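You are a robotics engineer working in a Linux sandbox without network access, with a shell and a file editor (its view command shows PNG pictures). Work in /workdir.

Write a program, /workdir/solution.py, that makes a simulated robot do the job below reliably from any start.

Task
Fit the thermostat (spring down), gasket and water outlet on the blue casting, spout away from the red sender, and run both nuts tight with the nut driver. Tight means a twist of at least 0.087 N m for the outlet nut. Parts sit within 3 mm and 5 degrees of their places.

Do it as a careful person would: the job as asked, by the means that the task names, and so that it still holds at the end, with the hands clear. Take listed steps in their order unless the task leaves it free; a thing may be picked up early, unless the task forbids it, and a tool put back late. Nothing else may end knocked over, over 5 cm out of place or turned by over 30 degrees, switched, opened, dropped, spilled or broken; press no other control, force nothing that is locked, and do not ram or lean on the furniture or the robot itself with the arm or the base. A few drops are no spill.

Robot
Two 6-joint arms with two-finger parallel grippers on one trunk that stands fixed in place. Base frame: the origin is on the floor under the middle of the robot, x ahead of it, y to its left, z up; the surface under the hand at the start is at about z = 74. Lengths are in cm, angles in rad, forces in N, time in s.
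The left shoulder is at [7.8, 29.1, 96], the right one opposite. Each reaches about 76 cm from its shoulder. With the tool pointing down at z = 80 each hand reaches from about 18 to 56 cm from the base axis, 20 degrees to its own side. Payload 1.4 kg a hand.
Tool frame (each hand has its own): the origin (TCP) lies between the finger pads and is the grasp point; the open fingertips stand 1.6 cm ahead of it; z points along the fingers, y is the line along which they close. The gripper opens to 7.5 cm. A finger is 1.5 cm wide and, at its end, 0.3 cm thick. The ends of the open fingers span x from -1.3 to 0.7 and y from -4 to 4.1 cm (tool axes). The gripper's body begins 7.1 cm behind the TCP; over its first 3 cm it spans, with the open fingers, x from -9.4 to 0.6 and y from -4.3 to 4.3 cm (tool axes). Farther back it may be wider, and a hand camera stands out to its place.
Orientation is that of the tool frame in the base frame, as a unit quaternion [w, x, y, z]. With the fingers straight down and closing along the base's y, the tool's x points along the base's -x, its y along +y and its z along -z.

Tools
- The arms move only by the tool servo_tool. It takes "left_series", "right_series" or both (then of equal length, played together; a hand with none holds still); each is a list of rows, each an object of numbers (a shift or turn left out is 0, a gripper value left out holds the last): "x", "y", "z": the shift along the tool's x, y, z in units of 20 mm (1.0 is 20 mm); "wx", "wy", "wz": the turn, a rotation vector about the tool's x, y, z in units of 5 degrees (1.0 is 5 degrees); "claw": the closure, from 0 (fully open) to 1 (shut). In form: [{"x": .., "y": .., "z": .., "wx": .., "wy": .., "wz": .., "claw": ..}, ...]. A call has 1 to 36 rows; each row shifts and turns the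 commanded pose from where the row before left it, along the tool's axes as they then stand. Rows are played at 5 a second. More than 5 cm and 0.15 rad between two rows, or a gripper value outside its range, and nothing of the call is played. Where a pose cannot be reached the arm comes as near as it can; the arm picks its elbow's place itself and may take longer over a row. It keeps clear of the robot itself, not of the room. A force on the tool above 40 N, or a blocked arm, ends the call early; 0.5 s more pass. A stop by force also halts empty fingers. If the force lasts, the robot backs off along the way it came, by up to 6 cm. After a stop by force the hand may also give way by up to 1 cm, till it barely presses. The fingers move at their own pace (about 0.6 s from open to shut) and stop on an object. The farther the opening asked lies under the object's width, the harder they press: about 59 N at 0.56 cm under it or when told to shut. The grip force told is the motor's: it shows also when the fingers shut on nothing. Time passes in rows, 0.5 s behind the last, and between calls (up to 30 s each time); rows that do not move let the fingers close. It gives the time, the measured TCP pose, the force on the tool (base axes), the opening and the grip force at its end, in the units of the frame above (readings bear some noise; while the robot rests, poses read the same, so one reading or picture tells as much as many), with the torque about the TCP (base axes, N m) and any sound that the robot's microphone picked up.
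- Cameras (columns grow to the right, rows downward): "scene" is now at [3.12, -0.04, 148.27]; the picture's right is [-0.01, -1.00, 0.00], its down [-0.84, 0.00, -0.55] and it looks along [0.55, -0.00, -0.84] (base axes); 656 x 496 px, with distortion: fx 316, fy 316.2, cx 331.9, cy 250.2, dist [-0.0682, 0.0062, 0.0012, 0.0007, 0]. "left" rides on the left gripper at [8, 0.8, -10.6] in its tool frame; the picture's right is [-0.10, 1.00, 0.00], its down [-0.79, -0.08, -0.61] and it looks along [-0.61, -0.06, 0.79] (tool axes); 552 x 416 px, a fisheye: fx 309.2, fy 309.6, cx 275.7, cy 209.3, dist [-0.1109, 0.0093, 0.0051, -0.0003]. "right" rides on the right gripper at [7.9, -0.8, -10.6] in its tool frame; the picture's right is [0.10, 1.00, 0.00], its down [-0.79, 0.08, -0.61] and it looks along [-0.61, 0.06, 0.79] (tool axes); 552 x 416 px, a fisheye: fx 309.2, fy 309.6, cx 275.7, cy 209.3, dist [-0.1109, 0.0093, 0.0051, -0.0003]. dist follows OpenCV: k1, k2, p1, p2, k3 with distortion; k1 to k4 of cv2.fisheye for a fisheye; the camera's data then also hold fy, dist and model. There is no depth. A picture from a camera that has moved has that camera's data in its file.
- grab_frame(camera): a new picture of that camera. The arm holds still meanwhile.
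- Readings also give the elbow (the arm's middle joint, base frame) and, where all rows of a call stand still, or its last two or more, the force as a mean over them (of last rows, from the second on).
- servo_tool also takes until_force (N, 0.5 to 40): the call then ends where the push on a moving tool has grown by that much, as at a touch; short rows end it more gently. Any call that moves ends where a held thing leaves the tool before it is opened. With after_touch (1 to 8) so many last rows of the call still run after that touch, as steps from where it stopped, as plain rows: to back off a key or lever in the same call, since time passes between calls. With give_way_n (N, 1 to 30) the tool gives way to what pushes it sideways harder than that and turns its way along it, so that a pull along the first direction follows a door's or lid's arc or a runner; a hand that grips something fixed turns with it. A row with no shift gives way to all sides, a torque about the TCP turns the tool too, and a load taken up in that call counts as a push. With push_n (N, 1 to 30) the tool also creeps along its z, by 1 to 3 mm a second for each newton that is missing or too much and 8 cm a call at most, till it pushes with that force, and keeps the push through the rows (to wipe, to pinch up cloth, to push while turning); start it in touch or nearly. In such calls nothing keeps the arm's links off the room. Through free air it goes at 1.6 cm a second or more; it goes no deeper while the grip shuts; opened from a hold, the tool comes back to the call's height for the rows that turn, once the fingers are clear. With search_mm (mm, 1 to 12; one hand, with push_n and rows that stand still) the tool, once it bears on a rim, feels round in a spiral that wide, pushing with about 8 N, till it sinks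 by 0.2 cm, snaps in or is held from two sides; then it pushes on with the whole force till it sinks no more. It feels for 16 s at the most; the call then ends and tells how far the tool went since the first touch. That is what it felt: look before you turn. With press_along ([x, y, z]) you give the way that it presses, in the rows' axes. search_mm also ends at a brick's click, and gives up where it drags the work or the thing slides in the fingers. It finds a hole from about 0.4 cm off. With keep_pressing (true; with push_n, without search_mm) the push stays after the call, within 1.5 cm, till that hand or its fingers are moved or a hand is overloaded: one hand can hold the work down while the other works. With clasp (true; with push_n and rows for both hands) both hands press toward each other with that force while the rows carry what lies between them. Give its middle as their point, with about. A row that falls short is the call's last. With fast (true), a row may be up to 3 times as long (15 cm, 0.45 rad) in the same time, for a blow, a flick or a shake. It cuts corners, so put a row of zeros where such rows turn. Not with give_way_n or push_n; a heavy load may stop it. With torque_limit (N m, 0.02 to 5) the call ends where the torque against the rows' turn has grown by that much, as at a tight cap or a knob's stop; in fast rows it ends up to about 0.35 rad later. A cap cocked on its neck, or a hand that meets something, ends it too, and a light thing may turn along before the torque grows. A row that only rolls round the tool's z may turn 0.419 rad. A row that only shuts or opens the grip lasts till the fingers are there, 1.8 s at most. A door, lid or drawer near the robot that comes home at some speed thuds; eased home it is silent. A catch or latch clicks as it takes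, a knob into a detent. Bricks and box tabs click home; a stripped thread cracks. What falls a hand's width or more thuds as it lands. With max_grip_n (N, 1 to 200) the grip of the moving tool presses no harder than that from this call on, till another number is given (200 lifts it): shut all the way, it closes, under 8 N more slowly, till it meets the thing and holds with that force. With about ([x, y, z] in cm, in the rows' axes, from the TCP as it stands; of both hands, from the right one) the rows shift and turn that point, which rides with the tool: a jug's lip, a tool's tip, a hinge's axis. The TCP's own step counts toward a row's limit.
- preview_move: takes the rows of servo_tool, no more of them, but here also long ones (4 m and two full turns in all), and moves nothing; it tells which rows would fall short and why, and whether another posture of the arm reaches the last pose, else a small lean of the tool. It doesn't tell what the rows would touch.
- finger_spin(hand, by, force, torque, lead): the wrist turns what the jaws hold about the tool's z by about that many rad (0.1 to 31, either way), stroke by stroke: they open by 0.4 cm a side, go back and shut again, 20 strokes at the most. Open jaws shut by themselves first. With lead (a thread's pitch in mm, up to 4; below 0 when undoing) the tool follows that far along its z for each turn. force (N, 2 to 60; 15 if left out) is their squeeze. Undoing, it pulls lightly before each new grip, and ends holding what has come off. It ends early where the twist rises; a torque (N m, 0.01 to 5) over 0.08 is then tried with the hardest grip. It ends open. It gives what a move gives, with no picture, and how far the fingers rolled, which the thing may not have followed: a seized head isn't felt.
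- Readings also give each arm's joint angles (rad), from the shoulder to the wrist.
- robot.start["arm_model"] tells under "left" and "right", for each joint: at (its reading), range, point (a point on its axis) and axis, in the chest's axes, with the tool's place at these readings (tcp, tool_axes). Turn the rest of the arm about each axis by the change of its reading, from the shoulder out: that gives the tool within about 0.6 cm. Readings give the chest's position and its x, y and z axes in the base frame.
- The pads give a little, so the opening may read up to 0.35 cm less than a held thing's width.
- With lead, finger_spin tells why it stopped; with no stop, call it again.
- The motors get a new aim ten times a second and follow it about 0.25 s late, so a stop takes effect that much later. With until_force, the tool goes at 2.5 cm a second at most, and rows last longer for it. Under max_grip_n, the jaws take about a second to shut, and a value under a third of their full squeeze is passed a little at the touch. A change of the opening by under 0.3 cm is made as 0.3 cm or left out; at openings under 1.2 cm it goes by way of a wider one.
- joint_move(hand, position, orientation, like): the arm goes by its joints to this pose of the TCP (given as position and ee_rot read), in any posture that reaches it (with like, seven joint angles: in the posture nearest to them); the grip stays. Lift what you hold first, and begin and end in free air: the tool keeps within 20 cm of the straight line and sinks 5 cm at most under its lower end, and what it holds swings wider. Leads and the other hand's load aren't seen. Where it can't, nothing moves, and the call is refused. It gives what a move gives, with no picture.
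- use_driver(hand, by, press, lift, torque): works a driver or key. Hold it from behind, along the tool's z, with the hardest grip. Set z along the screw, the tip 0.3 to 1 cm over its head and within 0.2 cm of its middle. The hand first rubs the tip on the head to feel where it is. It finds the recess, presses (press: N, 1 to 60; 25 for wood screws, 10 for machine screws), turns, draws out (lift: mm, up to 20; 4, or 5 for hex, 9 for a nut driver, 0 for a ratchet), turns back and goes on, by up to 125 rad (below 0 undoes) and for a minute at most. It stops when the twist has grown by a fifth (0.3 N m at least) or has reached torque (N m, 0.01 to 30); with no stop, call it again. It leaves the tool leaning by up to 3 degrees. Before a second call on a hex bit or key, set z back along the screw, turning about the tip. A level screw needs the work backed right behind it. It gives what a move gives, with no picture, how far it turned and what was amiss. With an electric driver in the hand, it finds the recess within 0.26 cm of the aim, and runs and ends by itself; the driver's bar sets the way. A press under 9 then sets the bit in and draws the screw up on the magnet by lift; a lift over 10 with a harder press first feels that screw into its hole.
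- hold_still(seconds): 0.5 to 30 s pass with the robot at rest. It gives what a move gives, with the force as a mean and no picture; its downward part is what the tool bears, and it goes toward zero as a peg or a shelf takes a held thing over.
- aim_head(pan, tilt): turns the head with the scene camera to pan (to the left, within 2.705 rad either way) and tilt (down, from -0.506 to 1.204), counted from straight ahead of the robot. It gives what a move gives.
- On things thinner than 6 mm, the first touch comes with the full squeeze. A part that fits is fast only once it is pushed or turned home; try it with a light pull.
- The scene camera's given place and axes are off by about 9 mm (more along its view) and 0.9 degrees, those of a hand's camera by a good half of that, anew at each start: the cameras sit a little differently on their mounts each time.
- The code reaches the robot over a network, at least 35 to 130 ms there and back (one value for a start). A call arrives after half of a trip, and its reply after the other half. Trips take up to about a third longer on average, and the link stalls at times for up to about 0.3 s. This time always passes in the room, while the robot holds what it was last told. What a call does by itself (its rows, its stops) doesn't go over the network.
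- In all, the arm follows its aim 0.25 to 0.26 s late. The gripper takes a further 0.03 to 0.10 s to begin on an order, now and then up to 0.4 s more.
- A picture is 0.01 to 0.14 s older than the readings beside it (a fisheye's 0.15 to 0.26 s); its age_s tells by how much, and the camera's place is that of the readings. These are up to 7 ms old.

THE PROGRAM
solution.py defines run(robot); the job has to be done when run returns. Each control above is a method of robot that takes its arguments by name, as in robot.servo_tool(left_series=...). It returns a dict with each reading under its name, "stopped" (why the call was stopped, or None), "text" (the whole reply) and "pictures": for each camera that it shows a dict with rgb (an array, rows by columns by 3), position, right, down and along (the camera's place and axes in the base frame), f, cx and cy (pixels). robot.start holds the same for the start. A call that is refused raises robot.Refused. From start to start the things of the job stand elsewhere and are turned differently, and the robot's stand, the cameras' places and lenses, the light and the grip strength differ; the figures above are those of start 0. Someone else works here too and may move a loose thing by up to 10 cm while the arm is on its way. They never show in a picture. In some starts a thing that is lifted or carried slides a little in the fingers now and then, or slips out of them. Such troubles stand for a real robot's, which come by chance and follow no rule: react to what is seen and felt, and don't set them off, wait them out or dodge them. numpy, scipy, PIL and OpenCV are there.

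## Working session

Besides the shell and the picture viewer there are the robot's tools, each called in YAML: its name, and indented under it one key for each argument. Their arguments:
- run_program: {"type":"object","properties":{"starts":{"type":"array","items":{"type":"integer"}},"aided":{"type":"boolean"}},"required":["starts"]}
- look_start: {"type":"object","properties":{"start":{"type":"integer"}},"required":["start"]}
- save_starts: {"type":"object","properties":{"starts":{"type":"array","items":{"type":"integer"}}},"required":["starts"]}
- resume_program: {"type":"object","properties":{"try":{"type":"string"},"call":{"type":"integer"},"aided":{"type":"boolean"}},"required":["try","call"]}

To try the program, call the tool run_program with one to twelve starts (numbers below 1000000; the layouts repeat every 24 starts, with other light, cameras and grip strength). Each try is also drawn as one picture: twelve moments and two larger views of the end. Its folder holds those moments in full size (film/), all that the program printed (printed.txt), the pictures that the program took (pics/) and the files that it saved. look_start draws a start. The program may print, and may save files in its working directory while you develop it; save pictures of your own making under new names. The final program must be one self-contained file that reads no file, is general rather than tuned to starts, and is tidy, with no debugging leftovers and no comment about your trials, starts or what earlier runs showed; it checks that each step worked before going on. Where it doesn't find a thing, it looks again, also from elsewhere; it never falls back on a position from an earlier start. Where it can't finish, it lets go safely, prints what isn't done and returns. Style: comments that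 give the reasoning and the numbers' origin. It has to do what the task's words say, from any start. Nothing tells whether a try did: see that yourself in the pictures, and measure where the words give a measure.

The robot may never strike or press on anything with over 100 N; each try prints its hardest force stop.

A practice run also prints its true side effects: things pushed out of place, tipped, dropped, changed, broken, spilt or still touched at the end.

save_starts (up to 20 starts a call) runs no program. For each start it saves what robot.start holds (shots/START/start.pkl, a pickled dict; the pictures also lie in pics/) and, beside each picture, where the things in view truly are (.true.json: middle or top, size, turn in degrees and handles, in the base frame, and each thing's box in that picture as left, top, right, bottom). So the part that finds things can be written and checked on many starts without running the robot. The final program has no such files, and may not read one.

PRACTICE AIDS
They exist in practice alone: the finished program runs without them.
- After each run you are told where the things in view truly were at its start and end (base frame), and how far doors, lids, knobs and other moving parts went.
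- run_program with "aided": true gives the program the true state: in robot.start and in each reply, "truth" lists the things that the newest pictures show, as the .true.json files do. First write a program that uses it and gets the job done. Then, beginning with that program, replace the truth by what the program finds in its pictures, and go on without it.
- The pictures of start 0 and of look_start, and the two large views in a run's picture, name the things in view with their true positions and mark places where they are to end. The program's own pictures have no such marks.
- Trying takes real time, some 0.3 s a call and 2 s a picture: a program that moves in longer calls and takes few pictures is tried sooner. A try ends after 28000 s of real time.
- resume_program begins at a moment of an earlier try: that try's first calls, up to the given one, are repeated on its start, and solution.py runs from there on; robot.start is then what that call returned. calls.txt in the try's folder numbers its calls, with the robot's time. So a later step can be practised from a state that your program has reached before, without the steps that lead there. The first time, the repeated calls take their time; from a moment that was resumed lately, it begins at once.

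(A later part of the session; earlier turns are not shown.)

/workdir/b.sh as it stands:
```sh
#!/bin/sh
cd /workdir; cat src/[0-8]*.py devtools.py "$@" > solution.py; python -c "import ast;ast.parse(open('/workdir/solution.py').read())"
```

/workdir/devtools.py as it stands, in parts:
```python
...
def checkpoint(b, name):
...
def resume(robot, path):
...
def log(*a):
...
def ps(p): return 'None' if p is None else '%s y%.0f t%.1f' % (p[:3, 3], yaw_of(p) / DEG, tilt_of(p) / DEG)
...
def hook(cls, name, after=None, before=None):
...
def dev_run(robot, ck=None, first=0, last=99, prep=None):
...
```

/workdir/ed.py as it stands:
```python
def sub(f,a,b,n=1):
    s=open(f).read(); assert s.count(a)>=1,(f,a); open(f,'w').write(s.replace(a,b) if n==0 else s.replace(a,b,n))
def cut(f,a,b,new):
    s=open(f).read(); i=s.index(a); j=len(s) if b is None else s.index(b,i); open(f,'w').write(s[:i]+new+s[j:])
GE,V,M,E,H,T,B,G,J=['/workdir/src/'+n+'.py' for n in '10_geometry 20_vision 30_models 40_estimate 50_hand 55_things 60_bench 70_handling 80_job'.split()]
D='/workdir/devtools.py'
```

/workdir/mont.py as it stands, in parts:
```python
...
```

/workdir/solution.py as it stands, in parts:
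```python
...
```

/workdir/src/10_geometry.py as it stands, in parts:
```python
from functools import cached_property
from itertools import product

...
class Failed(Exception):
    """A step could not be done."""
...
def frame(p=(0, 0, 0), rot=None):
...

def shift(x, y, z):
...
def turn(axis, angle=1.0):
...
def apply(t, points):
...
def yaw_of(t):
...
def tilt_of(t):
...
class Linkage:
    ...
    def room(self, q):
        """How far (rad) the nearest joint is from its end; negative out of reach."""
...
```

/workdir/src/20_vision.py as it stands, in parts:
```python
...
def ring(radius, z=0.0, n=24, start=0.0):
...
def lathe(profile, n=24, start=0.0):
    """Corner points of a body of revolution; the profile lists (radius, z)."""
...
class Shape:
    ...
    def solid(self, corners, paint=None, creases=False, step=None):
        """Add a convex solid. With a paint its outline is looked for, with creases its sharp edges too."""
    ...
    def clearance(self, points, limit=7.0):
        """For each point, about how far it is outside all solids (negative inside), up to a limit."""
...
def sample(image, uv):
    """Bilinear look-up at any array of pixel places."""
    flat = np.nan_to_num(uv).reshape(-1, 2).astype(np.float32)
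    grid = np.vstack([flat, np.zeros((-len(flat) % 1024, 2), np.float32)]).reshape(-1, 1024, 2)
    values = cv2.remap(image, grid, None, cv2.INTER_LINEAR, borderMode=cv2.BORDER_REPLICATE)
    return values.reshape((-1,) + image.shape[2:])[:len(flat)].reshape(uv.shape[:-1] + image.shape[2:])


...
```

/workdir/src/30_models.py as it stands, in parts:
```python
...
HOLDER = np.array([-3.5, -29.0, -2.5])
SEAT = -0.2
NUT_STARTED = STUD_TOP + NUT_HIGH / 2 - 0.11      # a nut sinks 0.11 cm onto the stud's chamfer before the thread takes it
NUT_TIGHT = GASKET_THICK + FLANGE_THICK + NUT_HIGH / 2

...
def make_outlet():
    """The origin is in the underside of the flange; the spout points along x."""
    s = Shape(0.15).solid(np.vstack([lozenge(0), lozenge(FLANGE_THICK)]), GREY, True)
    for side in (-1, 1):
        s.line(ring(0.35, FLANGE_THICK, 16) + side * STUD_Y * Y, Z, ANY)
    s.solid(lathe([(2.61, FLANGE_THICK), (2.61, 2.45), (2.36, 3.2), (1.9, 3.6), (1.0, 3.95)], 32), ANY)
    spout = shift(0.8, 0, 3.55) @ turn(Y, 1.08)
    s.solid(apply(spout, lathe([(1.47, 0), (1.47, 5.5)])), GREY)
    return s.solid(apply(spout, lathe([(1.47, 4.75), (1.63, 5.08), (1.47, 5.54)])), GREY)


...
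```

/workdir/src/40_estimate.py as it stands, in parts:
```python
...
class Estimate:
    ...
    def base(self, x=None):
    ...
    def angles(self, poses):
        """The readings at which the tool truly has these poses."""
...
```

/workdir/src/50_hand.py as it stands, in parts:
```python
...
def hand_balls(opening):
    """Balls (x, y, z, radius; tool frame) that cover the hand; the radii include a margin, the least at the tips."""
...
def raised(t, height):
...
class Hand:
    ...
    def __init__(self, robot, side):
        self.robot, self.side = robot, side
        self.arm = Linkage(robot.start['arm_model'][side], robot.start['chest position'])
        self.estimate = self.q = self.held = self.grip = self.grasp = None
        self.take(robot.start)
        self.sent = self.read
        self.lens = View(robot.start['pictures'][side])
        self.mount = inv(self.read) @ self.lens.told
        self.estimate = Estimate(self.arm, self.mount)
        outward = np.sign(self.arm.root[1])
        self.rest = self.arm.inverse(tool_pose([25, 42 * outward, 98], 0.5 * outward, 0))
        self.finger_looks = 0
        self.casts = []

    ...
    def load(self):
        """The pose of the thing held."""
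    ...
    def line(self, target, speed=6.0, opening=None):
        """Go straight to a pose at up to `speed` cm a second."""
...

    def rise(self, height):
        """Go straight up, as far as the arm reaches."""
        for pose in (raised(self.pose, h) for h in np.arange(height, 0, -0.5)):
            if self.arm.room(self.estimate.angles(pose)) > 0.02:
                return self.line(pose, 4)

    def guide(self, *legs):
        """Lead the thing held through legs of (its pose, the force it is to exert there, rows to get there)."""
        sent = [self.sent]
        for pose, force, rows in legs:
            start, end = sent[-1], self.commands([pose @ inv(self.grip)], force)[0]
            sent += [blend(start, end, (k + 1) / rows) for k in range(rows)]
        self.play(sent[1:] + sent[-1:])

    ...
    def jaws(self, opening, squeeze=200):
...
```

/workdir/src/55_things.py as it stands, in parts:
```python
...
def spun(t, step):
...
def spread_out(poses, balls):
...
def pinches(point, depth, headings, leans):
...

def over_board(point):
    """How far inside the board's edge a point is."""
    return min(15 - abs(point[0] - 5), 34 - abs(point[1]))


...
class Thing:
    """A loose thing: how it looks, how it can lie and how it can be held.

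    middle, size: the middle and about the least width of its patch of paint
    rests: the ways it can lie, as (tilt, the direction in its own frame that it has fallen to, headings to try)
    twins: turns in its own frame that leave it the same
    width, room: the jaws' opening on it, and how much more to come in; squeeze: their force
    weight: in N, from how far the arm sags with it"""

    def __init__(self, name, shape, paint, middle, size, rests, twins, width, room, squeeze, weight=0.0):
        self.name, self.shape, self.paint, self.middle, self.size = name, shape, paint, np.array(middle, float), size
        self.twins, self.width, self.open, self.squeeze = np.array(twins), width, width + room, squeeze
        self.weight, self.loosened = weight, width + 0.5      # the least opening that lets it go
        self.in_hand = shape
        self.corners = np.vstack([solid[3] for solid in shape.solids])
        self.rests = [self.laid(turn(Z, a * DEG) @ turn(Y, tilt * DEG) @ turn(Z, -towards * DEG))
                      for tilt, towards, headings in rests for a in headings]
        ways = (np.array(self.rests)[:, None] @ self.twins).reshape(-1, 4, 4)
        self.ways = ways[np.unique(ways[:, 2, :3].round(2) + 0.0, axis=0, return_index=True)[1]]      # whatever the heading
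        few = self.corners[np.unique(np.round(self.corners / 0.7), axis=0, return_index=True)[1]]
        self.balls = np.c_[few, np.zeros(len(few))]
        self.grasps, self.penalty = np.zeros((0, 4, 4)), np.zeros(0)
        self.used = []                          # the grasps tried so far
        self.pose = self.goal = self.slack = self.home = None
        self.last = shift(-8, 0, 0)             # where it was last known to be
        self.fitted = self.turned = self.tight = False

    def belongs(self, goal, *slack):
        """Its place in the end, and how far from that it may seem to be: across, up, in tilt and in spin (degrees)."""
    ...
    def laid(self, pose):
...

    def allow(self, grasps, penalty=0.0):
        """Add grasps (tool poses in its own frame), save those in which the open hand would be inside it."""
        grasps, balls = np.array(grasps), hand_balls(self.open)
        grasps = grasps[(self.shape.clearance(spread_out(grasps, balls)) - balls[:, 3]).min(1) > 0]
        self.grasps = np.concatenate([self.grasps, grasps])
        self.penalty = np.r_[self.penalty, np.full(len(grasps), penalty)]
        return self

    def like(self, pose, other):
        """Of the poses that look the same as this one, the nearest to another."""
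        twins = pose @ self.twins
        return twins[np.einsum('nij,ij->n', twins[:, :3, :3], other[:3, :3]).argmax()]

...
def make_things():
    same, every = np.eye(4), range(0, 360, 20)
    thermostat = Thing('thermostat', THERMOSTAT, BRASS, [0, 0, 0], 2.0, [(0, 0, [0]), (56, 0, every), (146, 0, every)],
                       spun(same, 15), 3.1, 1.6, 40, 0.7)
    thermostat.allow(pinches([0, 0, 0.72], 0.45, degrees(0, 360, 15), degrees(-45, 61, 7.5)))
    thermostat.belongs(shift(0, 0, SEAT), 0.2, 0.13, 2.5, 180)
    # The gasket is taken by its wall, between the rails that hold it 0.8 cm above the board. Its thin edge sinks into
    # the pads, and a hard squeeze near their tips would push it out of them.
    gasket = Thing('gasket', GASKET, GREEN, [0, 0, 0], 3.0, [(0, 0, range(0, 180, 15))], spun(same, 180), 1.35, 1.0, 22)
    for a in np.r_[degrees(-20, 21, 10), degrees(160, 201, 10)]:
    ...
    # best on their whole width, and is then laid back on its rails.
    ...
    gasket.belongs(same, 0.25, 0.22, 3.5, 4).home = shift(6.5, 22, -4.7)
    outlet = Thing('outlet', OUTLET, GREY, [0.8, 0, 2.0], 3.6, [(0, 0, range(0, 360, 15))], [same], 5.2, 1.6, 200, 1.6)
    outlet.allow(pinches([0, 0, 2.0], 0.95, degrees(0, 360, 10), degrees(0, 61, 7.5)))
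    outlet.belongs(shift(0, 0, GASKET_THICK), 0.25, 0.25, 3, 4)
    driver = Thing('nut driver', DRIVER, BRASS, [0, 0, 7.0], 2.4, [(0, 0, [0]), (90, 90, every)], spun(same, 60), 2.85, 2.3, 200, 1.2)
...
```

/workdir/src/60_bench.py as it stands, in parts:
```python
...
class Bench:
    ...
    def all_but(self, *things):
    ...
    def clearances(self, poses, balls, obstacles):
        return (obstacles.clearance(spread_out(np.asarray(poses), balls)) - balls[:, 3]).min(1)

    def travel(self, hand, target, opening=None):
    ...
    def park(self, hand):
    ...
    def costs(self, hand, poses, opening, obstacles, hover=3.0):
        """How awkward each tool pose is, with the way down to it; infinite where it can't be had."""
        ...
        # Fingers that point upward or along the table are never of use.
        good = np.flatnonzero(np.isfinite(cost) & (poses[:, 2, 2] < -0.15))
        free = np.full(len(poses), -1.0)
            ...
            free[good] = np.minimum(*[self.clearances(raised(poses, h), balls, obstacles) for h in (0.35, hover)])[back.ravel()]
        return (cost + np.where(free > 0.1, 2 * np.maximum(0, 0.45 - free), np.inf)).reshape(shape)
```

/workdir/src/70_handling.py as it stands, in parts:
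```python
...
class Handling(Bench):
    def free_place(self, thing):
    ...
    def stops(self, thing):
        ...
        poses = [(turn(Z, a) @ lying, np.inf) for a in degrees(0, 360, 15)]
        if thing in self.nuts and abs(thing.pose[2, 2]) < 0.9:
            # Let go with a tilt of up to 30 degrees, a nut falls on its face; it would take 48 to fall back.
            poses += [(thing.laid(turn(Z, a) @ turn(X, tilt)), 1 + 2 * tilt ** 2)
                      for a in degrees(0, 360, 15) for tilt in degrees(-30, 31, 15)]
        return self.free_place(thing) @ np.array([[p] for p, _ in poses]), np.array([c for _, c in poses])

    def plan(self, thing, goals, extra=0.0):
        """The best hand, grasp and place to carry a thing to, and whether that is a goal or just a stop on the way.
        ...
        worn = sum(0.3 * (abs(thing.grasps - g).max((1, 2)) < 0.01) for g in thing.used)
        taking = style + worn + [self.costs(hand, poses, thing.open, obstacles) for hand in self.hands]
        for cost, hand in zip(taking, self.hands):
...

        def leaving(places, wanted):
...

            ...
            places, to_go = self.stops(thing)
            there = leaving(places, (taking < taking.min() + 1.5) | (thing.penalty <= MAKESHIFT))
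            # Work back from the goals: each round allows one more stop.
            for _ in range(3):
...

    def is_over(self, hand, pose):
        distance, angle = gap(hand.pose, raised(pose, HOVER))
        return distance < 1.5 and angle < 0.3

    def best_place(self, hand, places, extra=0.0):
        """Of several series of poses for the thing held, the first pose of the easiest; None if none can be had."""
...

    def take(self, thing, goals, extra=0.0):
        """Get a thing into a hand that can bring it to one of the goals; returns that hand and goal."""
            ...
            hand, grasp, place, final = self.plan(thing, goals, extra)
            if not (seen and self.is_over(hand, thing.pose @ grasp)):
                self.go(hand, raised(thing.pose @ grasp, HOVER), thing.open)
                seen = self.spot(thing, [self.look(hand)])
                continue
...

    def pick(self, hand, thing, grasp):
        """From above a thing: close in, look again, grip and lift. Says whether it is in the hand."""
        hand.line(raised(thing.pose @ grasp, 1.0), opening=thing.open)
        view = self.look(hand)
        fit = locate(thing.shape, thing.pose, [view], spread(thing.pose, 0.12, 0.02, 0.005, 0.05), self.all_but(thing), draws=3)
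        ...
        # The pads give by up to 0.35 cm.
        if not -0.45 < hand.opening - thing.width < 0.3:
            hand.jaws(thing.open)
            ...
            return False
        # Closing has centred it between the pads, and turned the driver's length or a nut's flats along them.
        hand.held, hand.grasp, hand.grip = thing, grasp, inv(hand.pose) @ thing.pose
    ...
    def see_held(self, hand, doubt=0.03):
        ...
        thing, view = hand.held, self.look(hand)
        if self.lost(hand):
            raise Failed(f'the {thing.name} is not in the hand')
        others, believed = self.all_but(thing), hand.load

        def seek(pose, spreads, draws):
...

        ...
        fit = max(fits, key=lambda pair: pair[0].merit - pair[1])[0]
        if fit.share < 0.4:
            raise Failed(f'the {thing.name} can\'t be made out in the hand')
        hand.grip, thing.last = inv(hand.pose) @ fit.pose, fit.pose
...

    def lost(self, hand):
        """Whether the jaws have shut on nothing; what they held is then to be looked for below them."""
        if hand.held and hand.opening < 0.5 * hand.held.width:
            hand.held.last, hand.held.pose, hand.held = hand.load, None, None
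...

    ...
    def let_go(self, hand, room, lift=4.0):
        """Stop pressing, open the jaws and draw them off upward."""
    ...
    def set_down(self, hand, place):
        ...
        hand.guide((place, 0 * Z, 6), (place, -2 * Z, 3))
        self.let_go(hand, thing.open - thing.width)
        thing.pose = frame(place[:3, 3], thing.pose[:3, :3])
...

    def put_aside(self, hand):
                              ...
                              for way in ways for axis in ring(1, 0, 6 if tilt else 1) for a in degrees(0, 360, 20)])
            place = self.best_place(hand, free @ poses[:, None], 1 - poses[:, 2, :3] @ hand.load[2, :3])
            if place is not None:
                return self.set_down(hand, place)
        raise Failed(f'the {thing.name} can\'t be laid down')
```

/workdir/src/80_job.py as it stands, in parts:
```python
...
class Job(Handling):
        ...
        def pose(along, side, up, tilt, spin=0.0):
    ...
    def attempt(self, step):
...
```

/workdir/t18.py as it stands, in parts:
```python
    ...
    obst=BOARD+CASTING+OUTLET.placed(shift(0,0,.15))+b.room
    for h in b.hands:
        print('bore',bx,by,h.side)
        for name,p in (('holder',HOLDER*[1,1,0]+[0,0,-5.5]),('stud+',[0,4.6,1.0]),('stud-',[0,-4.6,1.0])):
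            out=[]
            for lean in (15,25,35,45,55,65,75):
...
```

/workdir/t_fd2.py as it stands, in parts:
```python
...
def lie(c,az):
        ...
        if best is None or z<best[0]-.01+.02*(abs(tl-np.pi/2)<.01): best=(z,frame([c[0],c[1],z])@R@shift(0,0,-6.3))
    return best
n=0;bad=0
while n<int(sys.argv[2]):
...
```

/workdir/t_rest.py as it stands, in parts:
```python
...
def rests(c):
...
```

```bash
cd /workdir && cp -r src src_052 && python - <<'EOF'
from ed import *
# --- things
sub(T,"""    rests: the ways it can lie, as (tilt, the direction in its own frame that it has fallen to, headings to try)
""","""    rests: the ways it can lie, as (tilt, the direction in its own frame that it has fallen to, headings to try);
        the first is the one to lay it in when it has fallen badly
""")
sub(T,"self.grasps, self.penalty = np.zeros((0, 4, 4)), np.zeros(0)","self.grasps, self.penalty, self.widths = np.zeros((0, 4, 4)), np.zeros(0), np.zeros(0)")
sub(T,"def allow(self, grasps, penalty=0.0):","def allow(self, grasps, penalty=0.0, width=None):")
sub(T,"""        self.penalty = np.r_[self.penalty, np.full(len(grasps), penalty)]
""","""        self.penalty = np.r_[self.penalty, np.full(len(grasps), penalty)]
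        self.widths = np.r_[self.widths, np.full(len(grasps), width or self.width)]
""")
cut(T,"    outlet = Thing('outlet'","    outlet.belongs(","""    # Knocked over, the outlet lies on its spout's end or nearly upside down; the rests are those of its convex hull.
    fallen = [(tilt, towards, range(0, 360, 30)) for tilt, towards in ((62, 0), (67, 30), (67, -30), (143, 140), (143, -140))]
    outlet = Thing('outlet', OUTLET, GREY, [0.8, 0, 2.0], 3.6, [(0, 0, range(0, 360, 15))] + fallen, [same], 5.2, 1.6, 200, 1.6)
    outlet.allow(pinches([0, 0, 2.0], 0.95, degrees(0, 360, 10), degrees(0, 61, 7.5)))
    outlet.allow(pinches([0, 0, 2.0], 0.95, degrees(0, 360, 15), np.r_[degrees(-30, 0, 10), 70 * DEG]), MAKESHIFT)
    outlet.allow(round_bar(SPOUT @ shift(0, 0, 3.5), 0.6), MAKESHIFT, 3.05)
""")
sub(T,"""def over_board(point):""",'''def round_bar(pose, depth):
    """Pinches across a bar that runs along a pose's z, from every side."""
    across = pinches([0, 0, 0], depth, [0, np.pi], degrees(-30, 61, 15))
    return [side @ turn(Y, np.pi / 2) @ g for side in spun(pose, 15) for g in across]


def over_board(point):''')
sub(M,"""    spout = shift(0.8, 0, 3.55) @ turn(Y, 1.08)
    s.solid(apply(spout, lathe([(1.47, 0), (1.47, 5.5)])), GREY)
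    return s.solid(apply(spout, lathe(""","""    s.solid(apply(SPOUT, lathe([(1.47, 0), (1.47, 5.5)])), GREY)
    return s.solid(apply(SPOUT, lathe(""")
sub(M,"SEAT = -0.2\n","SEAT = -0.2\nSPOUT = shift(0.8, 0, 3.55) @ turn(Y, 1.08)       # in the outlet's frame; z runs along it\n")
# --- hand
sub(H,"self.estimate = self.q = self.held = self.grip = self.grasp = None\n","""self.estimate = self.q = self.held = self.grip = self.grasp = None
        self.taken = self.width = None      # the tool's pose and opening when it took hold
        self.puzzled = 0                    # pictures in a row in which the thing held could not be made out
""")
cut(H,"    def rise(self, height):","    def guide(",'''    def over(self, pose, height):
        """A pose raised by a height, or by as much of it as the arm reaches."""
        poses = (raised(pose, h) for h in np.arange(height, 0, -0.5))
        return next((p for p in poses if self.arm.room(self.estimate.angles(p)) > 0.02), pose)

    def rise(self, height):
        target = self.over(self.pose, height)
        if target[2, 3] > self.pose[2, 3]:
            self.line(target, 4)

''')
# --- handling
cut(G,"        if thing in self.nuts and abs(thing.pose[2, 2]) < 0.9:\n            # Let go","        return self.free_place(thing) @ np.array(","""        base = thing.rests[0]
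        if thing is not self.driver and (thing.pose @ thing.twins)[:, 2, 2].max() < base[2, 2] - 0.1:
            # Let go within 30 degrees of its best rest, a thing falls into that; it would take 45 or more to fall back.
            tilts = [(X, 0)] + list(product(ring(1, 0, 2 if thing in self.nuts else 8), (15 * DEG, 30 * DEG)))
            poses += [(thing.laid(turn(Z, a) @ turn(axis, tilt) @ base), 1 + 2 * tilt ** 2)
                      for a in degrees(0, 360, 15) for axis, tilt in tilts]
""")
cut(G,"    def is_over(self, hand, pose):","    def best_place(",'''    def is_over(self, hand, pose):
        distance, angle = gap(hand.pose, raised(pose, np.clip((hand.pose - pose)[2, 3], HOVER, 8)))
        return distance < 1.5 and angle < 0.3

''')
sub(G,"""            if not (seen and self.is_over(hand, thing.pose @ grasp)):
                self.go(hand, raised(thing.pose @ grasp, HOVER), thing.open)
""","""            tool = thing.pose @ grasp
            if not (seen and self.is_over(hand, tool)):
                # The thing may be moved meanwhile, so the fingertips stay above its top till it has been seen again.
                top = apply(thing.pose, thing.corners)[:, 2].max() - apply(tool, hand_balls(thing.open)[:, :3])[:, 2].min()
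                self.go(hand, hand.over(tool, max(HOVER, top + 0.7)), thing.open)
""")
sub(G,"""        if not -0.45 < hand.opening - thing.width < 0.3:""","""        if not -0.45 < hand.opening - thing.widths[abs(thing.grasps - grasp).sum((1, 2)).argmin()] < 0.3:""")
sub(G,"""        # Closing has centred it between the pads,""","""        hand.taken, hand.width, hand.puzzled = hand.pose, hand.opening, 0
        # Closing has centred it between the pads,""")
sub(G,"""        if fit.share < 0.4:
            raise""","""        hand.puzzled = hand.puzzled + 1 if fit.share < 0.4 else 0
        if hand.puzzled:
            raise""")
sub(G,"""        if self.lost(hand):
            raise Failed(f'the {thing.name} is not in the hand')
""","""        if self.lost(hand) or abs(hand.opening - hand.width) > 0.8:
            raise Failed(f'the {thing.name} has slipped out of its grasp')
""")
sub(G,"if hand.held and hand.opening < 0.5 * hand.held.width:","if hand.held and hand.opening < 0.6:")
sub(G,"""        raise Failed(f'the {thing.name} can\\'t be laid down')""",'''        self.put_back(hand)

    def put_back(self, hand):
        """Let go of a thing that hangs in the fingers in some unknown way: where it was taken from, lowered by feel."""
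        thing = hand.held
        # Low down, the fingers may just as well have shut on something else.
        if self.clearances([hand.load], thing.balls, self.all_but(thing))[0] > 1.5:
            if np.hypot(*(hand.pose - hand.taken)[:2, 3]) > 2:
                with suppress(Failed):
                    self.go(hand, hand.over(hand.taken, 7))
            for _ in range(25):
                # Friction alone reads as up to 4 N.
                if hand.force[2] > 5 or hand.pose[2, 3] < hand.taken[2, 3] + 0.3:
                    break
                hand.line(raised(hand.pose, -0.9), 3)
        self.let_go(hand, 2.0, 6.0)
        thing.last, thing.pose = thing.pose, None''')
sub(GE,"from functools import cached_property\n","from contextlib import suppress\nfrom functools import cached_property\n")
sub(J,"""            self.lost(hand)
            if hand.held and hand.load[2, 3] < 3:""","""            self.lost(hand)
            if hand.held and (hand.puzzled > 2 or abs(hand.opening - hand.width) > 0.8):
                self.put_back(hand)
            if hand.held and hand.load[2, 3] < 3:""")
sub(G,"""            place = self.best_place(hand, free @ poses[:, None], 1 - poses[:, 2, :3] @ hand.load[2, :3])
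""","""            toppled = (thing is self.outlet) * (1 - poses[:, 2, 2])
            place = self.best_place(hand, free @ poses[:, None], 1 - poses[:, 2, :3] @ hand.load[2, :3] + 2 * toppled)
""")
sub(D,"    return b\ndef true(","""    for h in b.hands:
        for k, v in dict(taken=h.pose, width=h.opening, puzzled=0).items(): h.__dict__.setdefault(k, v)
    return b
def true(""")
EOF
cat > t_out.py <<'EOF'
from dev import *
run=sys.argv[1]
job=resume(type('R',(),{})(),run+'/ck_2.pkl')
d=job.outlet; rng=np.random.default_rng(int(sys.argv[3]) if len(sys.argv)>3 else 0)
print(len(d.grasps),(d.penalty>=3).sum(),len(d.rests),len(d.ways))
obst=job.all_but(d)+job.room
kinds=((62,0),(67,30),(67,-30),(140,130),(147,-155),(147,155),(140,-130))
n=0
while n<int(sys.argv[2]):
    c=rng.normal(size=2)*[8,12]+[0,-8]
    tilt,to=kinds[n%len(kinds)]
    R=d.laid(turn(Z,rng.uniform(0,6.3))@turn(Y,tilt*DEG)@turn(Z,-to*DEG))
    if abs(over_board(c))<5: continue
    T=shift(*c,BOARD_TOP if over_board(c)>0 else TABLE)@R
    if obst.clearance(apply(raised(T,.1),d.corners)).min()<0: continue
    n+=1; d.pose=T; out=[]; t0=time.time()
    for k in range(5):
        try: h,g,p,fin=job.plan(d,d.goal[None,None])
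        except Failed: out.append('FAIL'); break
        i=abs(d.grasps-g).sum((1,2)).argmin()
        out.append('%s w%.0f lean%.0f>%.0f t%.0f'%(h.side[0],d.widths[i],np.arccos(-(d.pose@g)[2,2])/DEG,np.arccos(-(p@g)[2,2])/DEG,tilt_of(p)/DEG))
        if fin: out.append('OK'); break
        d.pose=p if tilt_of(p)>.6 else frame([*p[:2,3],TABLE])@turn(Z,yaw_of(p))
    sp=T[:3,:3]@SPOUT[:3,2]
    print(c.round(),tilt,to,'spout az %.0f'%(np.arctan2(sp[1],sp[0])/DEG),' | '.join(out),'%.0fs'%(time.time()-t0),flush=True)
EOF
python t_out.py runs/053_start109 21
```

```text
405 290 84 6
[  1. -14.] 62 0 spout az -31 r w5 lean35>60 t0 | OK 0s
[-19. -11.] 67 30 spout az -128 r w5 lean38>30 t0 | OK 0s
[ 11. -16.] 67 -30 spout az -95 r w5 lean48>38 t0 | OK 0s
[ 7. -7.] 140 130 spout az -43 FAIL 76s
[ 12. -23.] 147 -155 spout az 138 r w3 lean44>77 t30 | l w5 lean30>30 t0 | OK 79s
[11.  1.] 147 155 spout az 119 FAIL 78s
[  6. -22.] 140 -130 spout az 61 r w3 lean21>18 t143 | r w3 lean44>74 t30 | l w5 lean30>30 t0 | OK 158s
[ -3. -22.] 62 0 spout az 33 r w5 lean9>60 t0 | OK 0s
[13.  8.] 67 30 spout az 101 l w5 lean60>30 t0 | OK 0s
[  8. -15.] 67 -30 spout az -149 l w5 lean46>30 t0 | OK 0s
[ 5. 14.] 140 130 spout az -43 l w3 lean33>33 t143 | r w3 lean35>78 t30 | l w5 lean30>30 t0 | OK 137s
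Still running in the background as job /tmp/bash_jobs.1000/6f2b039b5130 (pid 11827).
```

```bash
cd /workdir && kill -- -$(cat /tmp/bash_jobs.1000/6f2b039b5130/pid); python - <<'EOF'
from ed import *
sub(G,"""            there = leaving(places, (taking < taking.min() + 1.5) | (thing.penalty <= MAKESHIFT))
""","""            wanted, turned = (taking < taking.min() + 1.5) | (thing.penalty <= MAKESHIFT), np.isinf(to_go)
            there = leaving(places[turned], wanted)
            if not turned.all():
                usable = np.isfinite(there).any(1) | np.isfinite(taking)
                there = np.concatenate([there, leaving(places[~turned], wanted & usable)], 1)
""")
EOF
timeout 550 python t_out.py runs/053_start109 28
```

```text
405 290 84 6
[  1. -14.] 62 0 spout az -31 r w5 lean35>60 t0 | OK 0s
[-19. -11.] 67 30 spout az -128 r w5 lean38>30 t0 | OK 0s
[ 11. -16.] 67 -30 spout az -95 r w5 lean48>38 t0 | OK 0s
[ 7. -7.] 140 130 spout az -43 FAIL 2s
[ 12. -23.] 147 -155 spout az 138 r w3 lean44>77 t30 | l w5 lean30>30 t0 | OK 2s
[11.  1.] 147 155 spout az 119 FAIL 1s
[  6. -22.] 140 -130 spout az 61 r w3 lean21>18 t143 | r w3 lean44>74 t30 | l w5 lean30>30 t0 | OK 3s
[ -3. -22.] 62 0 spout az 33 r w5 lean9>60 t0 | OK 0s
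[13.  8.] 67 30 spout az 101 l w5 lean60>30 t0 | OK 0s
[  8. -15.] 67 -30 spout az -149 l w5 lean46>30 t0 | OK 0s
[ 5. 14.] 140 130 spout az -43 l w3 lean33>33 t143 | r w3 lean35>78 t30 | l w5 lean30>30 t0 | OK 3s
[  3. -15.] 147 -155 spout az 28 r w3 lean32>33 t143 | l w3 lean44>74 t30 | r w5 lean30>30 t0 | OK 3s
[ 7. -7.] 147 155 spout az 65 FAIL 1s
[ -1. -17.] 140 -130 spout az 87 r w3 lean15>8 t143 | l w3 lean44>74 t30 | r w5 lean30>30 t0 | OK 3s
[-19.   7.] 62 0 spout az 53 l w5 lean38>30 t0 | OK 0s
[  3. -12.] 67 30 spout az -92 r w5 lean22>52 t0 | OK 0s
[ -1. -18.] 67 -30 spout az 59 r w3 lean17>17 t67 | r w5 lean51>30 t0 | OK 34s
[-19.  -2.] 140 130 spout az -123 r w3 lean15>15 t143 | r w3 lean44>74 t30 | l w5 lean30>30 t0 | OK 3s
[13.  3.] 147 -155 spout az 88 l w3 lean44>77 t30 | r w5 lean30>30 t0 | OK 1s
[  5. -10.] 147 155 spout az -112 r w3 lean14>23 t143 | r w3 lean44>74 t30 | l w5 lean30>30 t0 | OK 3s
[ -2. -21.] 140 -130 spout az 103 r w3 lean15>15 t143 | r w3 lean44>74 t30 | l w5 lean30>30 t0 | OK 3s
[ -2. -13.] 62 0 spout az -157 l w5 lean33>38 t0 | OK 0s
[ 9. -9.] 67 30 spout az -112 r w5 lean22>52 t0 | OK 0s
[ 13. -23.] 67 -30 spout az 146 r w5 lean27>45 t0 | r w5 lean30>30 t0 | OK 33s
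[  5. -10.] 140 130 spout az -72 r w3 lean15>8 t143 | l w3 lean44>74 t30 | r w5 lean30>30 t0 | OK 3s
[ -0. -15.] 147 -155 spout az 47 r w3 lean32>33 t143 | l w3 lean44>74 t30 | r w5 lean30>30 t0 | OK 3s
[ -4. -20.] 147 155 spout az -173 r w3 lean45>74 t30 | l w5 lean30>30 t0 | OK 1s
[ -8. -45.] 140 -130 spout az -24 r w3 lean21>18 t143 | r w3 lean44>74 t30 | l w5 lean30>30 t0 | OK 3s
```

```bash
cd /workdir && python - <<'EOF'
from ed import *
sub(B,"""        return (obstacles.clearance(spread_out(np.asarray(poses), balls)) - balls[:, 3]).min(1)
""","""        parts = np.array_split(np.asarray(poses), len(poses) // 200 + 1)
        return np.concatenate([(obstacles.clearance(spread_out(part, balls)) - balls[:, 3]).min(1) for part in parts])
""")
EOF
cat > t_out2.py <<'EOF'
from dev import *
import resource
job=resume(type('R',(),{})(),'runs/053_start109/ck_2.pkl')
d=job.outlet; rng=np.random.default_rng(1)
obst=job.all_but(d)+job.room
kinds=((140,130),(147,-155),(147,155),(140,-130),(62,0),(67,30))
n=0; res=[]
while n<120:
    c=rng.normal(size=2)*[8,10]
    tilt,to=kinds[n%len(kinds)]
    R=d.laid(turn(Z,rng.uniform(0,6.3))@turn(Y,tilt*DEG)@turn(Z,-to*DEG))
    if abs(over_board(c))<4: continue
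    T=shift(*c,BOARD_TOP if over_board(c)>0 else TABLE)@R
    if obst.clearance(apply(raised(T,.1),d.corners)).min()<0 or CASTING.clearance(apply(T,d.corners)).min()>2: continue
    n+=1
    r=[sum(np.isfinite(job.costs(h,T@d.grasps[m],o,obst)).sum() for h in job.hands) for m,o in ((d.widths>0,6.8),(d.widths<4,4.6))]
    res.append((tilt>100,r[0]>0,r[0]+r[1]>0))
res=np.array(res); print(res[res[:,0]].mean(0),res[~res[:,0]].mean(0))
t0=time.time(); d.pose=shift(13,-23,BOARD_TOP)@d.laid(turn(Z,2.6)@turn(Y,67*DEG)@turn(Z,30*DEG)); job.plan(d,d.goal[None,None]); print(time.time()-t0,resource.getrusage(0).ru_maxrss/1e3)
EOF
python t_out2.py
```

```text
[1.   0.72 0.9 ] [0. 1. 1.]
0.06758809089660645 196.36
```

```bash
cd /workdir && python - <<'EOF'
from ed import *
sub(T,"self.twins, self.width, self.open, self.squeeze = np.array(twins), width, width + room, squeeze","self.twins, self.width, self.room, self.open, self.squeeze = np.array(twins), width, room, width + room, squeeze")
cut(T,"    def allow(self","    def like(self",'''    def allow(self, grasps, penalty=0.0, width=None):
        """Add grasps (tool poses in its own frame), save those in which the open hand would be inside it."""
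        width = width or self.width
        grasps, balls = np.array(grasps), hand_balls(width + self.room)
        grasps = grasps[(self.shape.clearance(spread_out(grasps, balls)) - balls[:, 3]).min(1) > 0]
        self.grasps = np.concatenate([self.grasps, grasps])
        self.penalty = np.r_[self.penalty, np.full(len(grasps), penalty)]
        self.widths = np.r_[self.widths, np.full(len(grasps), width)]
        return self

    def width_in(self, grasp):
        return self.widths[abs(self.grasps - grasp).sum((1, 2)).argmin()]

''')
sub(T,"[(0, 0, [0]), (56, 0, every), (146, 0, every)]","[(56, 0, every), (0, 0, [0]), (146, 0, every)]")
sub(T,"""    thermostat.belongs(""","""    thermostat.allow(round_bar(shift(0, 0, -1.5), 0.6), MAKESHIFT, 2.55)      # by its spring, when it is upside down
    thermostat.belongs(""")
cut(B,"        good = np.flatnonzero(np.isfinite(cost) & (poses[:, 2, 2] < -0.15))","        return (cost + np.where(free","""        usable, free = np.isfinite(cost) & (poses[:, 2, 2] < -0.15), np.full(len(poses), -1.0)
        openings = np.broadcast_to(opening, shape).ravel()
        for opening in np.unique(openings[usable]):
            good, balls = usable & (openings == opening), hand_balls(opening)
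            unlike, back = np.unique(poses[good].round(3), axis=0, return_inverse=True)
            free[good] = np.minimum(*[self.clearances(raised(unlike, h), balls, obstacles) for h in (0.35, hover)])[back.ravel()]
""")
sub(G,"[self.costs(hand, poses, thing.open, obstacles) for hand in self.hands]","[self.costs(hand, poses, thing.widths + thing.room, obstacles) for hand in self.hands]")
sub(G,"            tool = thing.pose @ grasp\n","            tool, opening = thing.pose @ grasp, thing.width_in(grasp) + thing.room\n")
sub(G,"hand_balls(thing.open)[:, :3])","hand_balls(opening)[:, :3])")
sub(G,"max(HOVER, top + 0.7)), thing.open)","max(HOVER, top + 0.7)), opening)")
sub(G,"""        hand.line(raised(thing.pose @ grasp, 1.0), opening=thing.open)
""","""        width = thing.width_in(grasp)
        hand.line(raised(thing.pose @ grasp, 1.0), opening=width + thing.room)
""")
sub(G,"""thing.widths[abs(thing.grasps - grasp).sum((1, 2)).argmin()] < 0.3:
            hand.jaws(thing.open)""","""width < 0.3:
            hand.jaws(width + thing.room)""")
sub(G,"self.let_go(hand, thing.open - thing.width)","self.let_go(hand, thing.room)")
EOF
grep -n "\.open\b" src/*.py; cat > xe.py <<'EOF'
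def upset(job, thing, tilt, towards, slack=(0,)):
    way = turn(Y, tilt * DEG) @ turn(Z, -towards * DEG)
    poses = np.array([thing.laid(turn(Z, a) @ turn(ax, t * DEG) @ way) for a in degrees(0, 360, 20) for t in slack for ax in ring(1, 0, 6 if t else 1)])
    pen = thing.penalty.copy(); thing.penalty[:] = 0
    hand, goal = job.take(thing, job.free_place(thing) @ poses[:, None])
    thing.penalty[:] = pen
    job.set_down(hand, goal)
    job.park(hand)
    log('UPSET', thing.name, ps(goal))
    checkpoint(job, 'up'); log('== up call', job.robot.calls)
    thing.pose = None
def run(robot):
    def closed(s, r, h, t, g):
        log('[%d]  closed' % s.robot.calls, t.name, h.side, 'open', h.opening, 'w', t.width_in(g), 'F', h.force, 'off', (h.pose - t.pose @ g)[:3, 3])
    hook(Handling, 'close_on', closed)
    def prep(job):
        job.attempt(lambda: upset(job, job.outlet, 143, 140, (0, 20, 35)))
    dev_run(robot, '/workdir/runs/053_start109/ck_2.pkl', first=2, last=3, prep=prep)
EOF
./b.sh xe.py
```

```text
src/55_things.py:50:        self.twins, self.width, self.room, self.open, self.squeeze = np.array(twins), width, room, width + room, squeeze
src/55_things.py:175:    driver.loosened, driver.in_hand = driver.open, make_driver(ANY)
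src/70_handling.py:180:            hand.jaws(driver.open)
src/80_job.py:114:        extra[:, upright] = [self.costs(hand, tools, driver.open, obstacles).max(1).min(0) for hand in self.hands]
src/80_job.py:220:            if (tight(back + ahead, [driver.open] * (len(back) + 1) + [0] * (len(ahead) - 1))
```

resume_program:
  try: "053_start109"
  call: 78
  aided: true

```text
start 109: the program ran to its end; ended at 272 s after 42 calls; force stops 0; side effects: none; picture: runs/057_start109/film.png
truly, at the start (base frame, cm): brass wax thermostat middle [37.0, 17.2, 75.8], turned 142.0 degrees; outlet gasket middle [56.0, 24.0, 76.4], turned -90.0 degrees; water outlet middle [56.4, -18.0, 79.2], turned -90.0 degrees; outlet nut middle [35.7, -16.5, 74.4], turned -121.0 degrees; outlet nut middle [37.5, -6.1, 74.4], turned -31.0 degrees; stubby nut driver middle [46.0, -27.0, 80.4], turned -90.0 degrees; water jacket casting middle [48.7, 3.0, 79.0], turned -90.0 degrees; thermostat parts board middle [54.5, 2.0, 76.2], turned -90.0 degrees
truly, at the end (base frame, cm): brass wax thermostat middle [49.6, 2.0, 80.1], turned 121.0 degrees; outlet gasket middle [49.5, 1.9, 81.1], turned -90.0 degrees; water outlet middle [29.6, -3.4, 75.5], turned 145.0 degrees; outlet nut middle [35.7, -16.5, 74.4], turned -121.0 degrees; outlet nut middle [37.5, -6.1, 74.4], turned -31.0 degrees; water jacket casting middle [48.7, 3.0, 79.0], turned -90.0 degrees; thermostat parts board middle [54.5, 2.0, 76.2], turned -90.0 degrees; stubby nut driver middle [46.0, -27.0, 80.4], turned -90.0 degrees
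FAILED  error("OpenCV(4.12.0) /io/opencv/modules/imgproc/src/imgwarp.cpp:1703: error: (-215:Assertion failed) !_map1.empty() in function 'remap'\n")
```

```bash
cd /workdir && cut -c1-200 runs/057_start109/log.txt
```

```text
[78]  plan outlet right pen 0.0 lean 23 q [ 15.  53. -16. -54. -13. -32.] -> [ 40.  22.  43. -83.  11.  29.] STOP [-20. -10.  -7.] y90 t0.0
[81]  spot outlet [  5.52 -20.02  -5.49] y-0 t0.4  true [  6.9 -20.   -1.8] y0 t0
[81]  plan outlet right pen 0.0 lean 23 q [ 16.  53. -17. -53. -13. -33.] -> [ 40.  22.  43. -83.  11.  29.] STOP [-20. -10.  -7.] y90 t0.0
[86]  closed outlet right open 5.06 w 5.2 F [-0.5  0.4  1.8] off [ 0.03 -0.    0.  ]
[88]   held [  5.45 -19.99  -1.32] y-0 t0.5 m 0.77 0.77 0.77 dg [ 0.03 -0.02  0.04] F [ 3.7  1.9 -3. ]  true [  6.8 -20.    2.4] y0 t0
[88]  pick outlet True 5.06
[90]   look jump right [-0.15 -0.21 -0.09] 0.78
[90]   held [-20.23 -10.45  -4.02] y90 t0.9 m 0.92 0.92 dg [-0.02  0.01  0.02] F [0.9 1.8 0.4]  true [-20.2  -9.1  -0.4] y90 t1
[92]   held [-19.85 -10.13  -5.99] y90 t0.7 m 0.91 0.92 dg [-0.02 -0.    0.01] F [-0.4 -0.8  0.7]  true [-19.8  -8.8  -2.4] y90 t1
[99]  spot outlet [-19.8   -9.94  -6.95] y90 t0.1  true [-19.7  -8.6  -3.3] y90 t0
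[99]  plan outlet left pen 0.0 lean 51 q [-37.  49.   1. -55. -51.  -7.] -> [ -41.   36.   64. -154.  -43. -103.] goal
[102]  spot outlet [-19.81  -9.97  -6.91] y90 t0.9  true [-19.7  -8.6  -3.3] y90 t0
[102]  plan outlet left pen 0.0 lean 52 q [-37.  49.   1. -55. -52.  -7.] -> [ -41.   36.   64. -154.  -43. -103.] goal
[109]  closed outlet left open 2.97 w 3.05 F [ 3.5 -1.3  0.1] off [-0.01  0.05 -0.08]
[111]   held [-19.97  -9.48  -2.66] y98 t0.7 m 0.87 0.88 dg [ 0.1  -0.02  0.25] F [ 1.4 -0.9 -4.7]  true [-20.1  -8.4   0.8] y98 t1
[111]  pick outlet True 2.97
[113]   POOR LOOK left None
[113]   held [-20.02 -10.01  -0.99] y-11 t110.8 m 0.65 0.65 0.67 dg [-0.01 -0.    0.02] F [-0.6 -0.5  1.2]  true [-20.4  -6.6  -2.1] y-96 t111
Traceback (most recent call last):
  File "solution.py", line 2176, in dev_run
    if prep: prep(job)
             ~~~~^^^^^
  File "solution.py", line 2203, in prep
    job.attempt(lambda: upset(job, job.outlet, 143, 140, (0, 20, 35)))
    ~~~~~~~~~~~^^^^^^^^^^^^^^^^^^^^^^^^^^^^^^^^^^^^^^^^^^^^^^^^^^^^^^^
  File "solution.py", line 2010, in attempt
    return step()
  File "solution.py", line 2203, in <lambda>
    job.attempt(lambda: upset(job, job.outlet, 143, 140, (0, 20, 35)))
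                        ~~~~~^^^^^^^^^^^^^^^^^^^^^^^^^^^^^^^^^^^^^^^^
  File "solution.py", line 2193, in upset
    job.set_down(hand, goal)
    ~~~~~~~~~~~~^^^^^^^^^^^^
  File "solution.py", line 1696, in set_down
    self.spot(thing, [self.look(hand)])
                      ~~~~~~~~~^^^^^^
  File "solution.py", line 2110, in g
    t0 = time.process_time(); r = f(self, *a, **k); _last['cpu_' + name] = _last.get('cpu_' + name, 0) + time.process_time() - t0
                                  ~^^^^^^^^^^^^^^^
  File "solution.py", line 1286, in look
    view = hand.look(self.scenery(), self.loose())
  File "solution.py", line 1013, in look
    cast = None if self.held else view.cast(BARE_WOOD[~(CASTING + others).hides(BARE_WOOD, view.eye)])
                                  ~~~~~~~~~^^^^^^^^^^^^^^^^^^^^^^^^^^^^^^^^^^^^^^^^^^^^^^^^^^^^^^^^^^^
  File "solution.py", line 367, in cast
    colours = sample(self.rgb, self.pixels(wood[self.shows(wood)]))
  File "solution.py", line 301, in sample
    values = cv2.remap(image, grid, None, cv2.INTER_LINEAR, borderMode=cv2.BORDER_REPLICATE)
cv2.error: OpenCV(4.12.0) /io/opencv/modules/imgproc/src/imgwarp.cpp:1703: error: (-215:Assertion failed) !_map1.empty() in function 'remap'


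real 131 cpu 30 {'cpu_costs': 18, 'cpu_plan': 19, 'cpu_travel': 0, 'cpu_look': 2, 'cpu_spot': 2, 'cpu_close_on': 0, 'cpu_lift': 0, 'cpu_pick': 3}
```

```bash
cd /workdir && python - <<'EOF'
from ed import *
sub(V,"np.zeros((-len(flat) % 1024, 2), np.float32)","np.zeros((1024 - len(flat) % 1024, 2), np.float32)")
EOF
./b.sh xe.py
```

```text
(no output)
```

resume_program:
  try: "053_start109"
  call: 78
  aided: true

```text
start 109: the program ran to its end; ended at 432 s after 107 calls; force stops 0; side effects: none; picture: runs/058_start109/film.png
truly, at the start (base frame, cm): brass wax thermostat middle [37.0, 17.2, 75.8], turned 142.0 degrees; outlet gasket middle [56.0, 24.0, 76.4], turned -90.0 degrees; water outlet middle [56.4, -18.0, 79.2], turned -90.0 degrees; outlet nut middle [35.7, -16.5, 74.4], turned -121.0 degrees; outlet nut middle [37.5, -6.1, 74.4], turned -31.0 degrees; stubby nut driver middle [46.0, -27.0, 80.4], turned -90.0 degrees; water jacket casting middle [48.7, 3.0, 79.0], turned -90.0 degrees; thermostat parts board middle [54.5, 2.0, 76.2], turned -90.0 degrees
truly, at the end (base frame, cm): brass wax thermostat middle [49.6, 2.0, 80.1], turned 121.0 degrees; outlet gasket middle [49.5, 1.9, 81.1], turned -90.0 degrees; water outlet middle [50.8, 1.9, 84.9], turned -90.0 degrees; outlet nut middle [35.7, -16.5, 74.4], turned -121.0 degrees; outlet nut middle [37.5, -6.1, 74.4], turned -31.0 degrees; water jacket casting middle [48.7, 3.0, 79.0], turned -90.0 degrees; thermostat parts board middle [54.5, 2.0, 76.2], turned -90.0 degrees; stubby nut driver middle [46.0, -27.0, 80.4], turned -90.0 degrees; thermostat leaflet middle [81.0, 2.0, 87.3], turned -90.0 degrees
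DONE
```

```bash
cd /workdir && cut -c1-200 runs/058_start109/log.txt | tail -n +14
```

```text
[115]   held [-20.14  -9.74  -2.52] y99 t0.6 m 0.87 0.87 dg [ 0.13 -0.11  0.16] F [ 0.6  0.4 -4.6]  true [-20.3  -8.6   0.9] y99 t1
[115]  pick outlet True 2.95
[117]   POOR LOOK left None
[117]   held [-20.04 -10.02  -1.01] y-12 t110.9 m 0.63 0.63 0.64 dg [-0.01 -0.01  0.02] F [-0.2 -0.3  1.4]  true [-20.4  -6.6  -2.1] y-96 t111
[124]   POOR LOOK left None
[124]  spot outlet [-22.25  -7.29  -2.77] y180 t146.5  true [-19.8  -5.3  -5.5] y-125 t147
UPSET outlet [-20.   -10.    -1.99] y-11 t110.8
== up call 126
== 2 fitting the outlet call 126 t=288 real 199
[126]  FIND outlet
[128]  spot outlet [-22.19  -7.49  -2.84] y-178 t147.2  true [-19.8  -5.3  -5.5] y-125 t147
[130]  spot outlet [-22.11  -7.51  -2.91] y-177 t147.4  true [-19.8  -5.3  -5.5] y-125 t147
[130]  plan outlet left pen 3.0 lean 46 q [-38.  51.  -3. -39. -45. -85.] -> [-22.  49.  30. -77. -74. 101.] STOP [-20.    -2.    -5.15] y45 t30.0
[133]  spot outlet [-22.1   -7.35  -3.  ] y180 t147.7  true [-19.8  -5.3  -5.5] y-125 t147
[133]  plan outlet left pen 3.0 lean 44 q [-38.  40.  17. -62. -45. -86.] -> [ -22.   49.   37. -100.  -76.  110.] STOP [-20.    -2.    -5.15] y60 t30.0
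[141]  closed outlet left open 2.86 w 3.05 F [ 2.3 -0.6  0.9] off [-0.01  0.   -0.06]
[143]   held [-22.15  -7.11   1.22] y-176 t147.0 m 0.72 0.75 0.75 dg [0.11 0.09 0.26] F [ 1.3 -1.2 -3.9]  true [-20.   -5.2  -1.2] y-123 t147
[143]  pick outlet True 2.86
[146]   held [-19.91  -1.77  -2.78] y60 t32.5 m 0.84 0.86 dg [ 0.11  0.01 -0.05] F [ 1.2  0.4 -1.1]  true [-20.3  -2.7   0.8] y59 t34
[148]   held [-19.99  -1.9   -4.48] y60 t31.4 m 0.84 0.86 dg [0.01 0.01 0.01] F [-3.5 -0.2  2. ]  true [-20.3  -2.8  -0.9] y58 t33
[155]  spot outlet None  true [-19.7  -0.9  -3.3] y65 t0
[155]  FIND outlet
[157]  spot outlet [-20.31  -2.2   -7.01] y65 t0.1  true [-19.7  -0.9  -3.3] y65 t0
[159]  spot outlet [-20.3   -2.2   -6.97] y65 t0.8  true [-19.7  -0.9  -3.3] y65 t0
[159]  plan outlet right pen 0.0 lean 29 q [ 47.  29.  33. -84.  18.  35.] -> [ 38.  49. -20. -56.  -9. -15.] goal
[162]  spot outlet [-20.34  -2.16  -6.96] y65 t0.4  true [-19.7  -0.9  -3.3] y65 t0
[162]  plan outlet right pen 0.0 lean 30 q [ 47.  29.  33. -85.  19.  35.] -> [ 38.  49. -20. -56.  -8. -15.] goal
[170]  closed outlet right open 5.06 w 5.2 F [-0.3  0.8 -0.6] off [-0.02  0.07  0.06]
[172]   look jump right [ 0.13 -0.1  -0.23] 0.75
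[172]   held [-20.22  -2.22  -2.67] y66 t0.6 m 0.82 0.83 dg [ 0.06 -0.02  0.14] F [ 0.2 -0.6 -4.4]  true [-19.6  -0.9   1. ] y66 t0
[172]  pick outlet True 5.06
[174]   look jump right [-0.12  0.11 -0.28] 0.76
[174]   held [-0.48  0.17  3.78] y-1 t1.9 m 0.73 0.73 0.72 dg [-0.04  0.   -0.06] F [-6.8 -4.7 -2.6]  true [1.  0.1 7.5] y-2 t2
[176]   held [-0.19 -0.1   1.8 ] y-1 t0.7 m 0.75 0.74 0.74 dg [-0. -0. -0.] F [ 1.5  2.  -0.9]  true [ 1.2 -0.1  5.5] y0 t1
[180]  rubbed 0.25 5 [-0.14 -0.06  0.09] y0 t0.3
[181]   held [-0.03 -0.07  0.17] y-0 t0.4 m 0.74 0.74 0.75 dg [ 0.01 -0.   -0.  ] F [3.4 2.7 4.5]  true [ 1.4 -0.1  3.9] y0 t0
[185]  check outlet [ 0.03 -0.07  0.22] y0 t0.2 m 0.72  true [ 1.3 -0.1  3.9] y0 t0
real 449 cpu 66 {'cpu_costs': 21, 'cpu_plan': 23, 'cpu_travel': 2, 'cpu_look': 11, 'cpu_spot': 11, 'cpu_close_on': 0, 'cpu_lift': 0, 'cpu_pick': 8, 'cpu_find': 8, 'cpu_rub': 0}
```

```bash
cd /workdir && python - <<'EOF'
s=open('xe.py').read()
i=s.index("    def prep(job):")
s=s[:i]+"""    def prep(job):
        job.attempt(lambda: upset(job, job.thermostat, 146, 0, (0, 25)))
        job.attempt(job.fit_thermostat)
        job.attempt(lambda: upset(job, job.outlet, 65, 20, (0,)))
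    dev_run(robot, '/workdir/runs/053_start109/ck_0.pkl', first=1, last=3, prep=prep)
"""
open('xe.py','w').write(s)
EOF
./b.sh xe.py
```

```text
(no output)
```

resume_program:
  try: "053_start109"
  call: 17
  aided: true

```text
start 109: the program ran to its end; ended at 48 s after 2 calls; force stops 0; side effects: none; picture: runs/059_start109/film.png
truly, at the start (base frame, cm): brass wax thermostat middle [37.0, 17.2, 75.8], turned 142.0 degrees; outlet gasket middle [56.0, 24.0, 76.4], turned -90.0 degrees; water outlet middle [56.4, -18.0, 79.2], turned -90.0 degrees; outlet nut middle [35.7, -16.5, 74.4], turned -121.0 degrees; outlet nut middle [37.5, -6.1, 74.4], turned -31.0 degrees; stubby nut driver middle [46.0, -27.0, 80.4], turned -90.0 degrees; water jacket casting middle [48.7, 3.0, 79.0], turned -90.0 degrees; thermostat parts board middle [54.5, 2.0, 76.2], turned -90.0 degrees
truly, at the end (base frame, cm): brass wax thermostat middle [37.0, 17.2, 75.8], turned 142.0 degrees; outlet gasket middle [56.0, 24.0, 76.4], turned -90.0 degrees; water outlet middle [56.4, -18.0, 79.2], turned -90.0 degrees; outlet nut middle [35.7, -16.5, 74.4], turned -121.0 degrees; outlet nut middle [37.5, -6.1, 74.4], turned -31.0 degrees; stubby nut driver middle [46.0, -27.0, 80.4], turned -90.0 degrees; water jacket casting middle [48.7, 3.0, 79.0], turned -90.0 degrees; thermostat parts board middle [54.5, 2.0, 76.2], turned -90.0 degrees; thermostat leaflet middle [81.0, 2.0, 87.3], turned -90.0 degrees
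Trying again, since the thermostat can't be reached as it lies.
FAILED  TypeError("'NoneType' object is not subscriptable")
```

```bash
cd /workdir && cut -c1-170 runs/059_start109/log.txt | grep -v "look jump"
```

```text
  FAIL the thermostat can't be reached as it lies
Traceback (most recent call last):
  File "solution.py", line 2176, in dev_run
    if prep: prep(job)
             ~~~~^^^^^
  File "solution.py", line 2203, in prep
    job.attempt(lambda: upset(job, job.thermostat, 146, 0, (0, 25)))
    ~~~~~~~~~~~^^^^^^^^^^^^^^^^^^^^^^^^^^^^^^^^^^^^^^^^^^^^^^^^^^^^^
  File "solution.py", line 2010, in attempt
    return step()
  File "solution.py", line 2203, in <lambda>
    job.attempt(lambda: upset(job, job.thermostat, 146, 0, (0, 25)))
                        ~~~~~^^^^^^^^^^^^^^^^^^^^^^^^^^^^^^^^^^^^^^
  File "solution.py", line 2191, in upset
    hand, goal = job.take(thing, job.free_place(thing) @ poses[:, None])
                                 ~~~~~~~~~~~~~~^^^^^^^
  File "solution.py", line 1450, in free_place
    places.sort(key=lambda p: np.linalg.norm(p[:2] - [-16, 0.4 * thing.pose[1, 3]]))
    ~~~~~~~~~~~^^^^^^^^^^^^^^^^^^^^^^^^^^^^^^^^^^^^^^^^^^^^^^^^^^^^^^^^^^^^^^^^^^^^^
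  File "solution.py", line 1450, in <lambda>
    places.sort(key=lambda p: np.linalg.norm(p[:2] - [-16, 0.4 * thing.pose[1, 3]]))
                                                                 ~~~~~~~~~~^^^^^^
TypeError: 'NoneType' object is not subscriptable

real 17 cpu 9 {'cpu_costs': 6}
```

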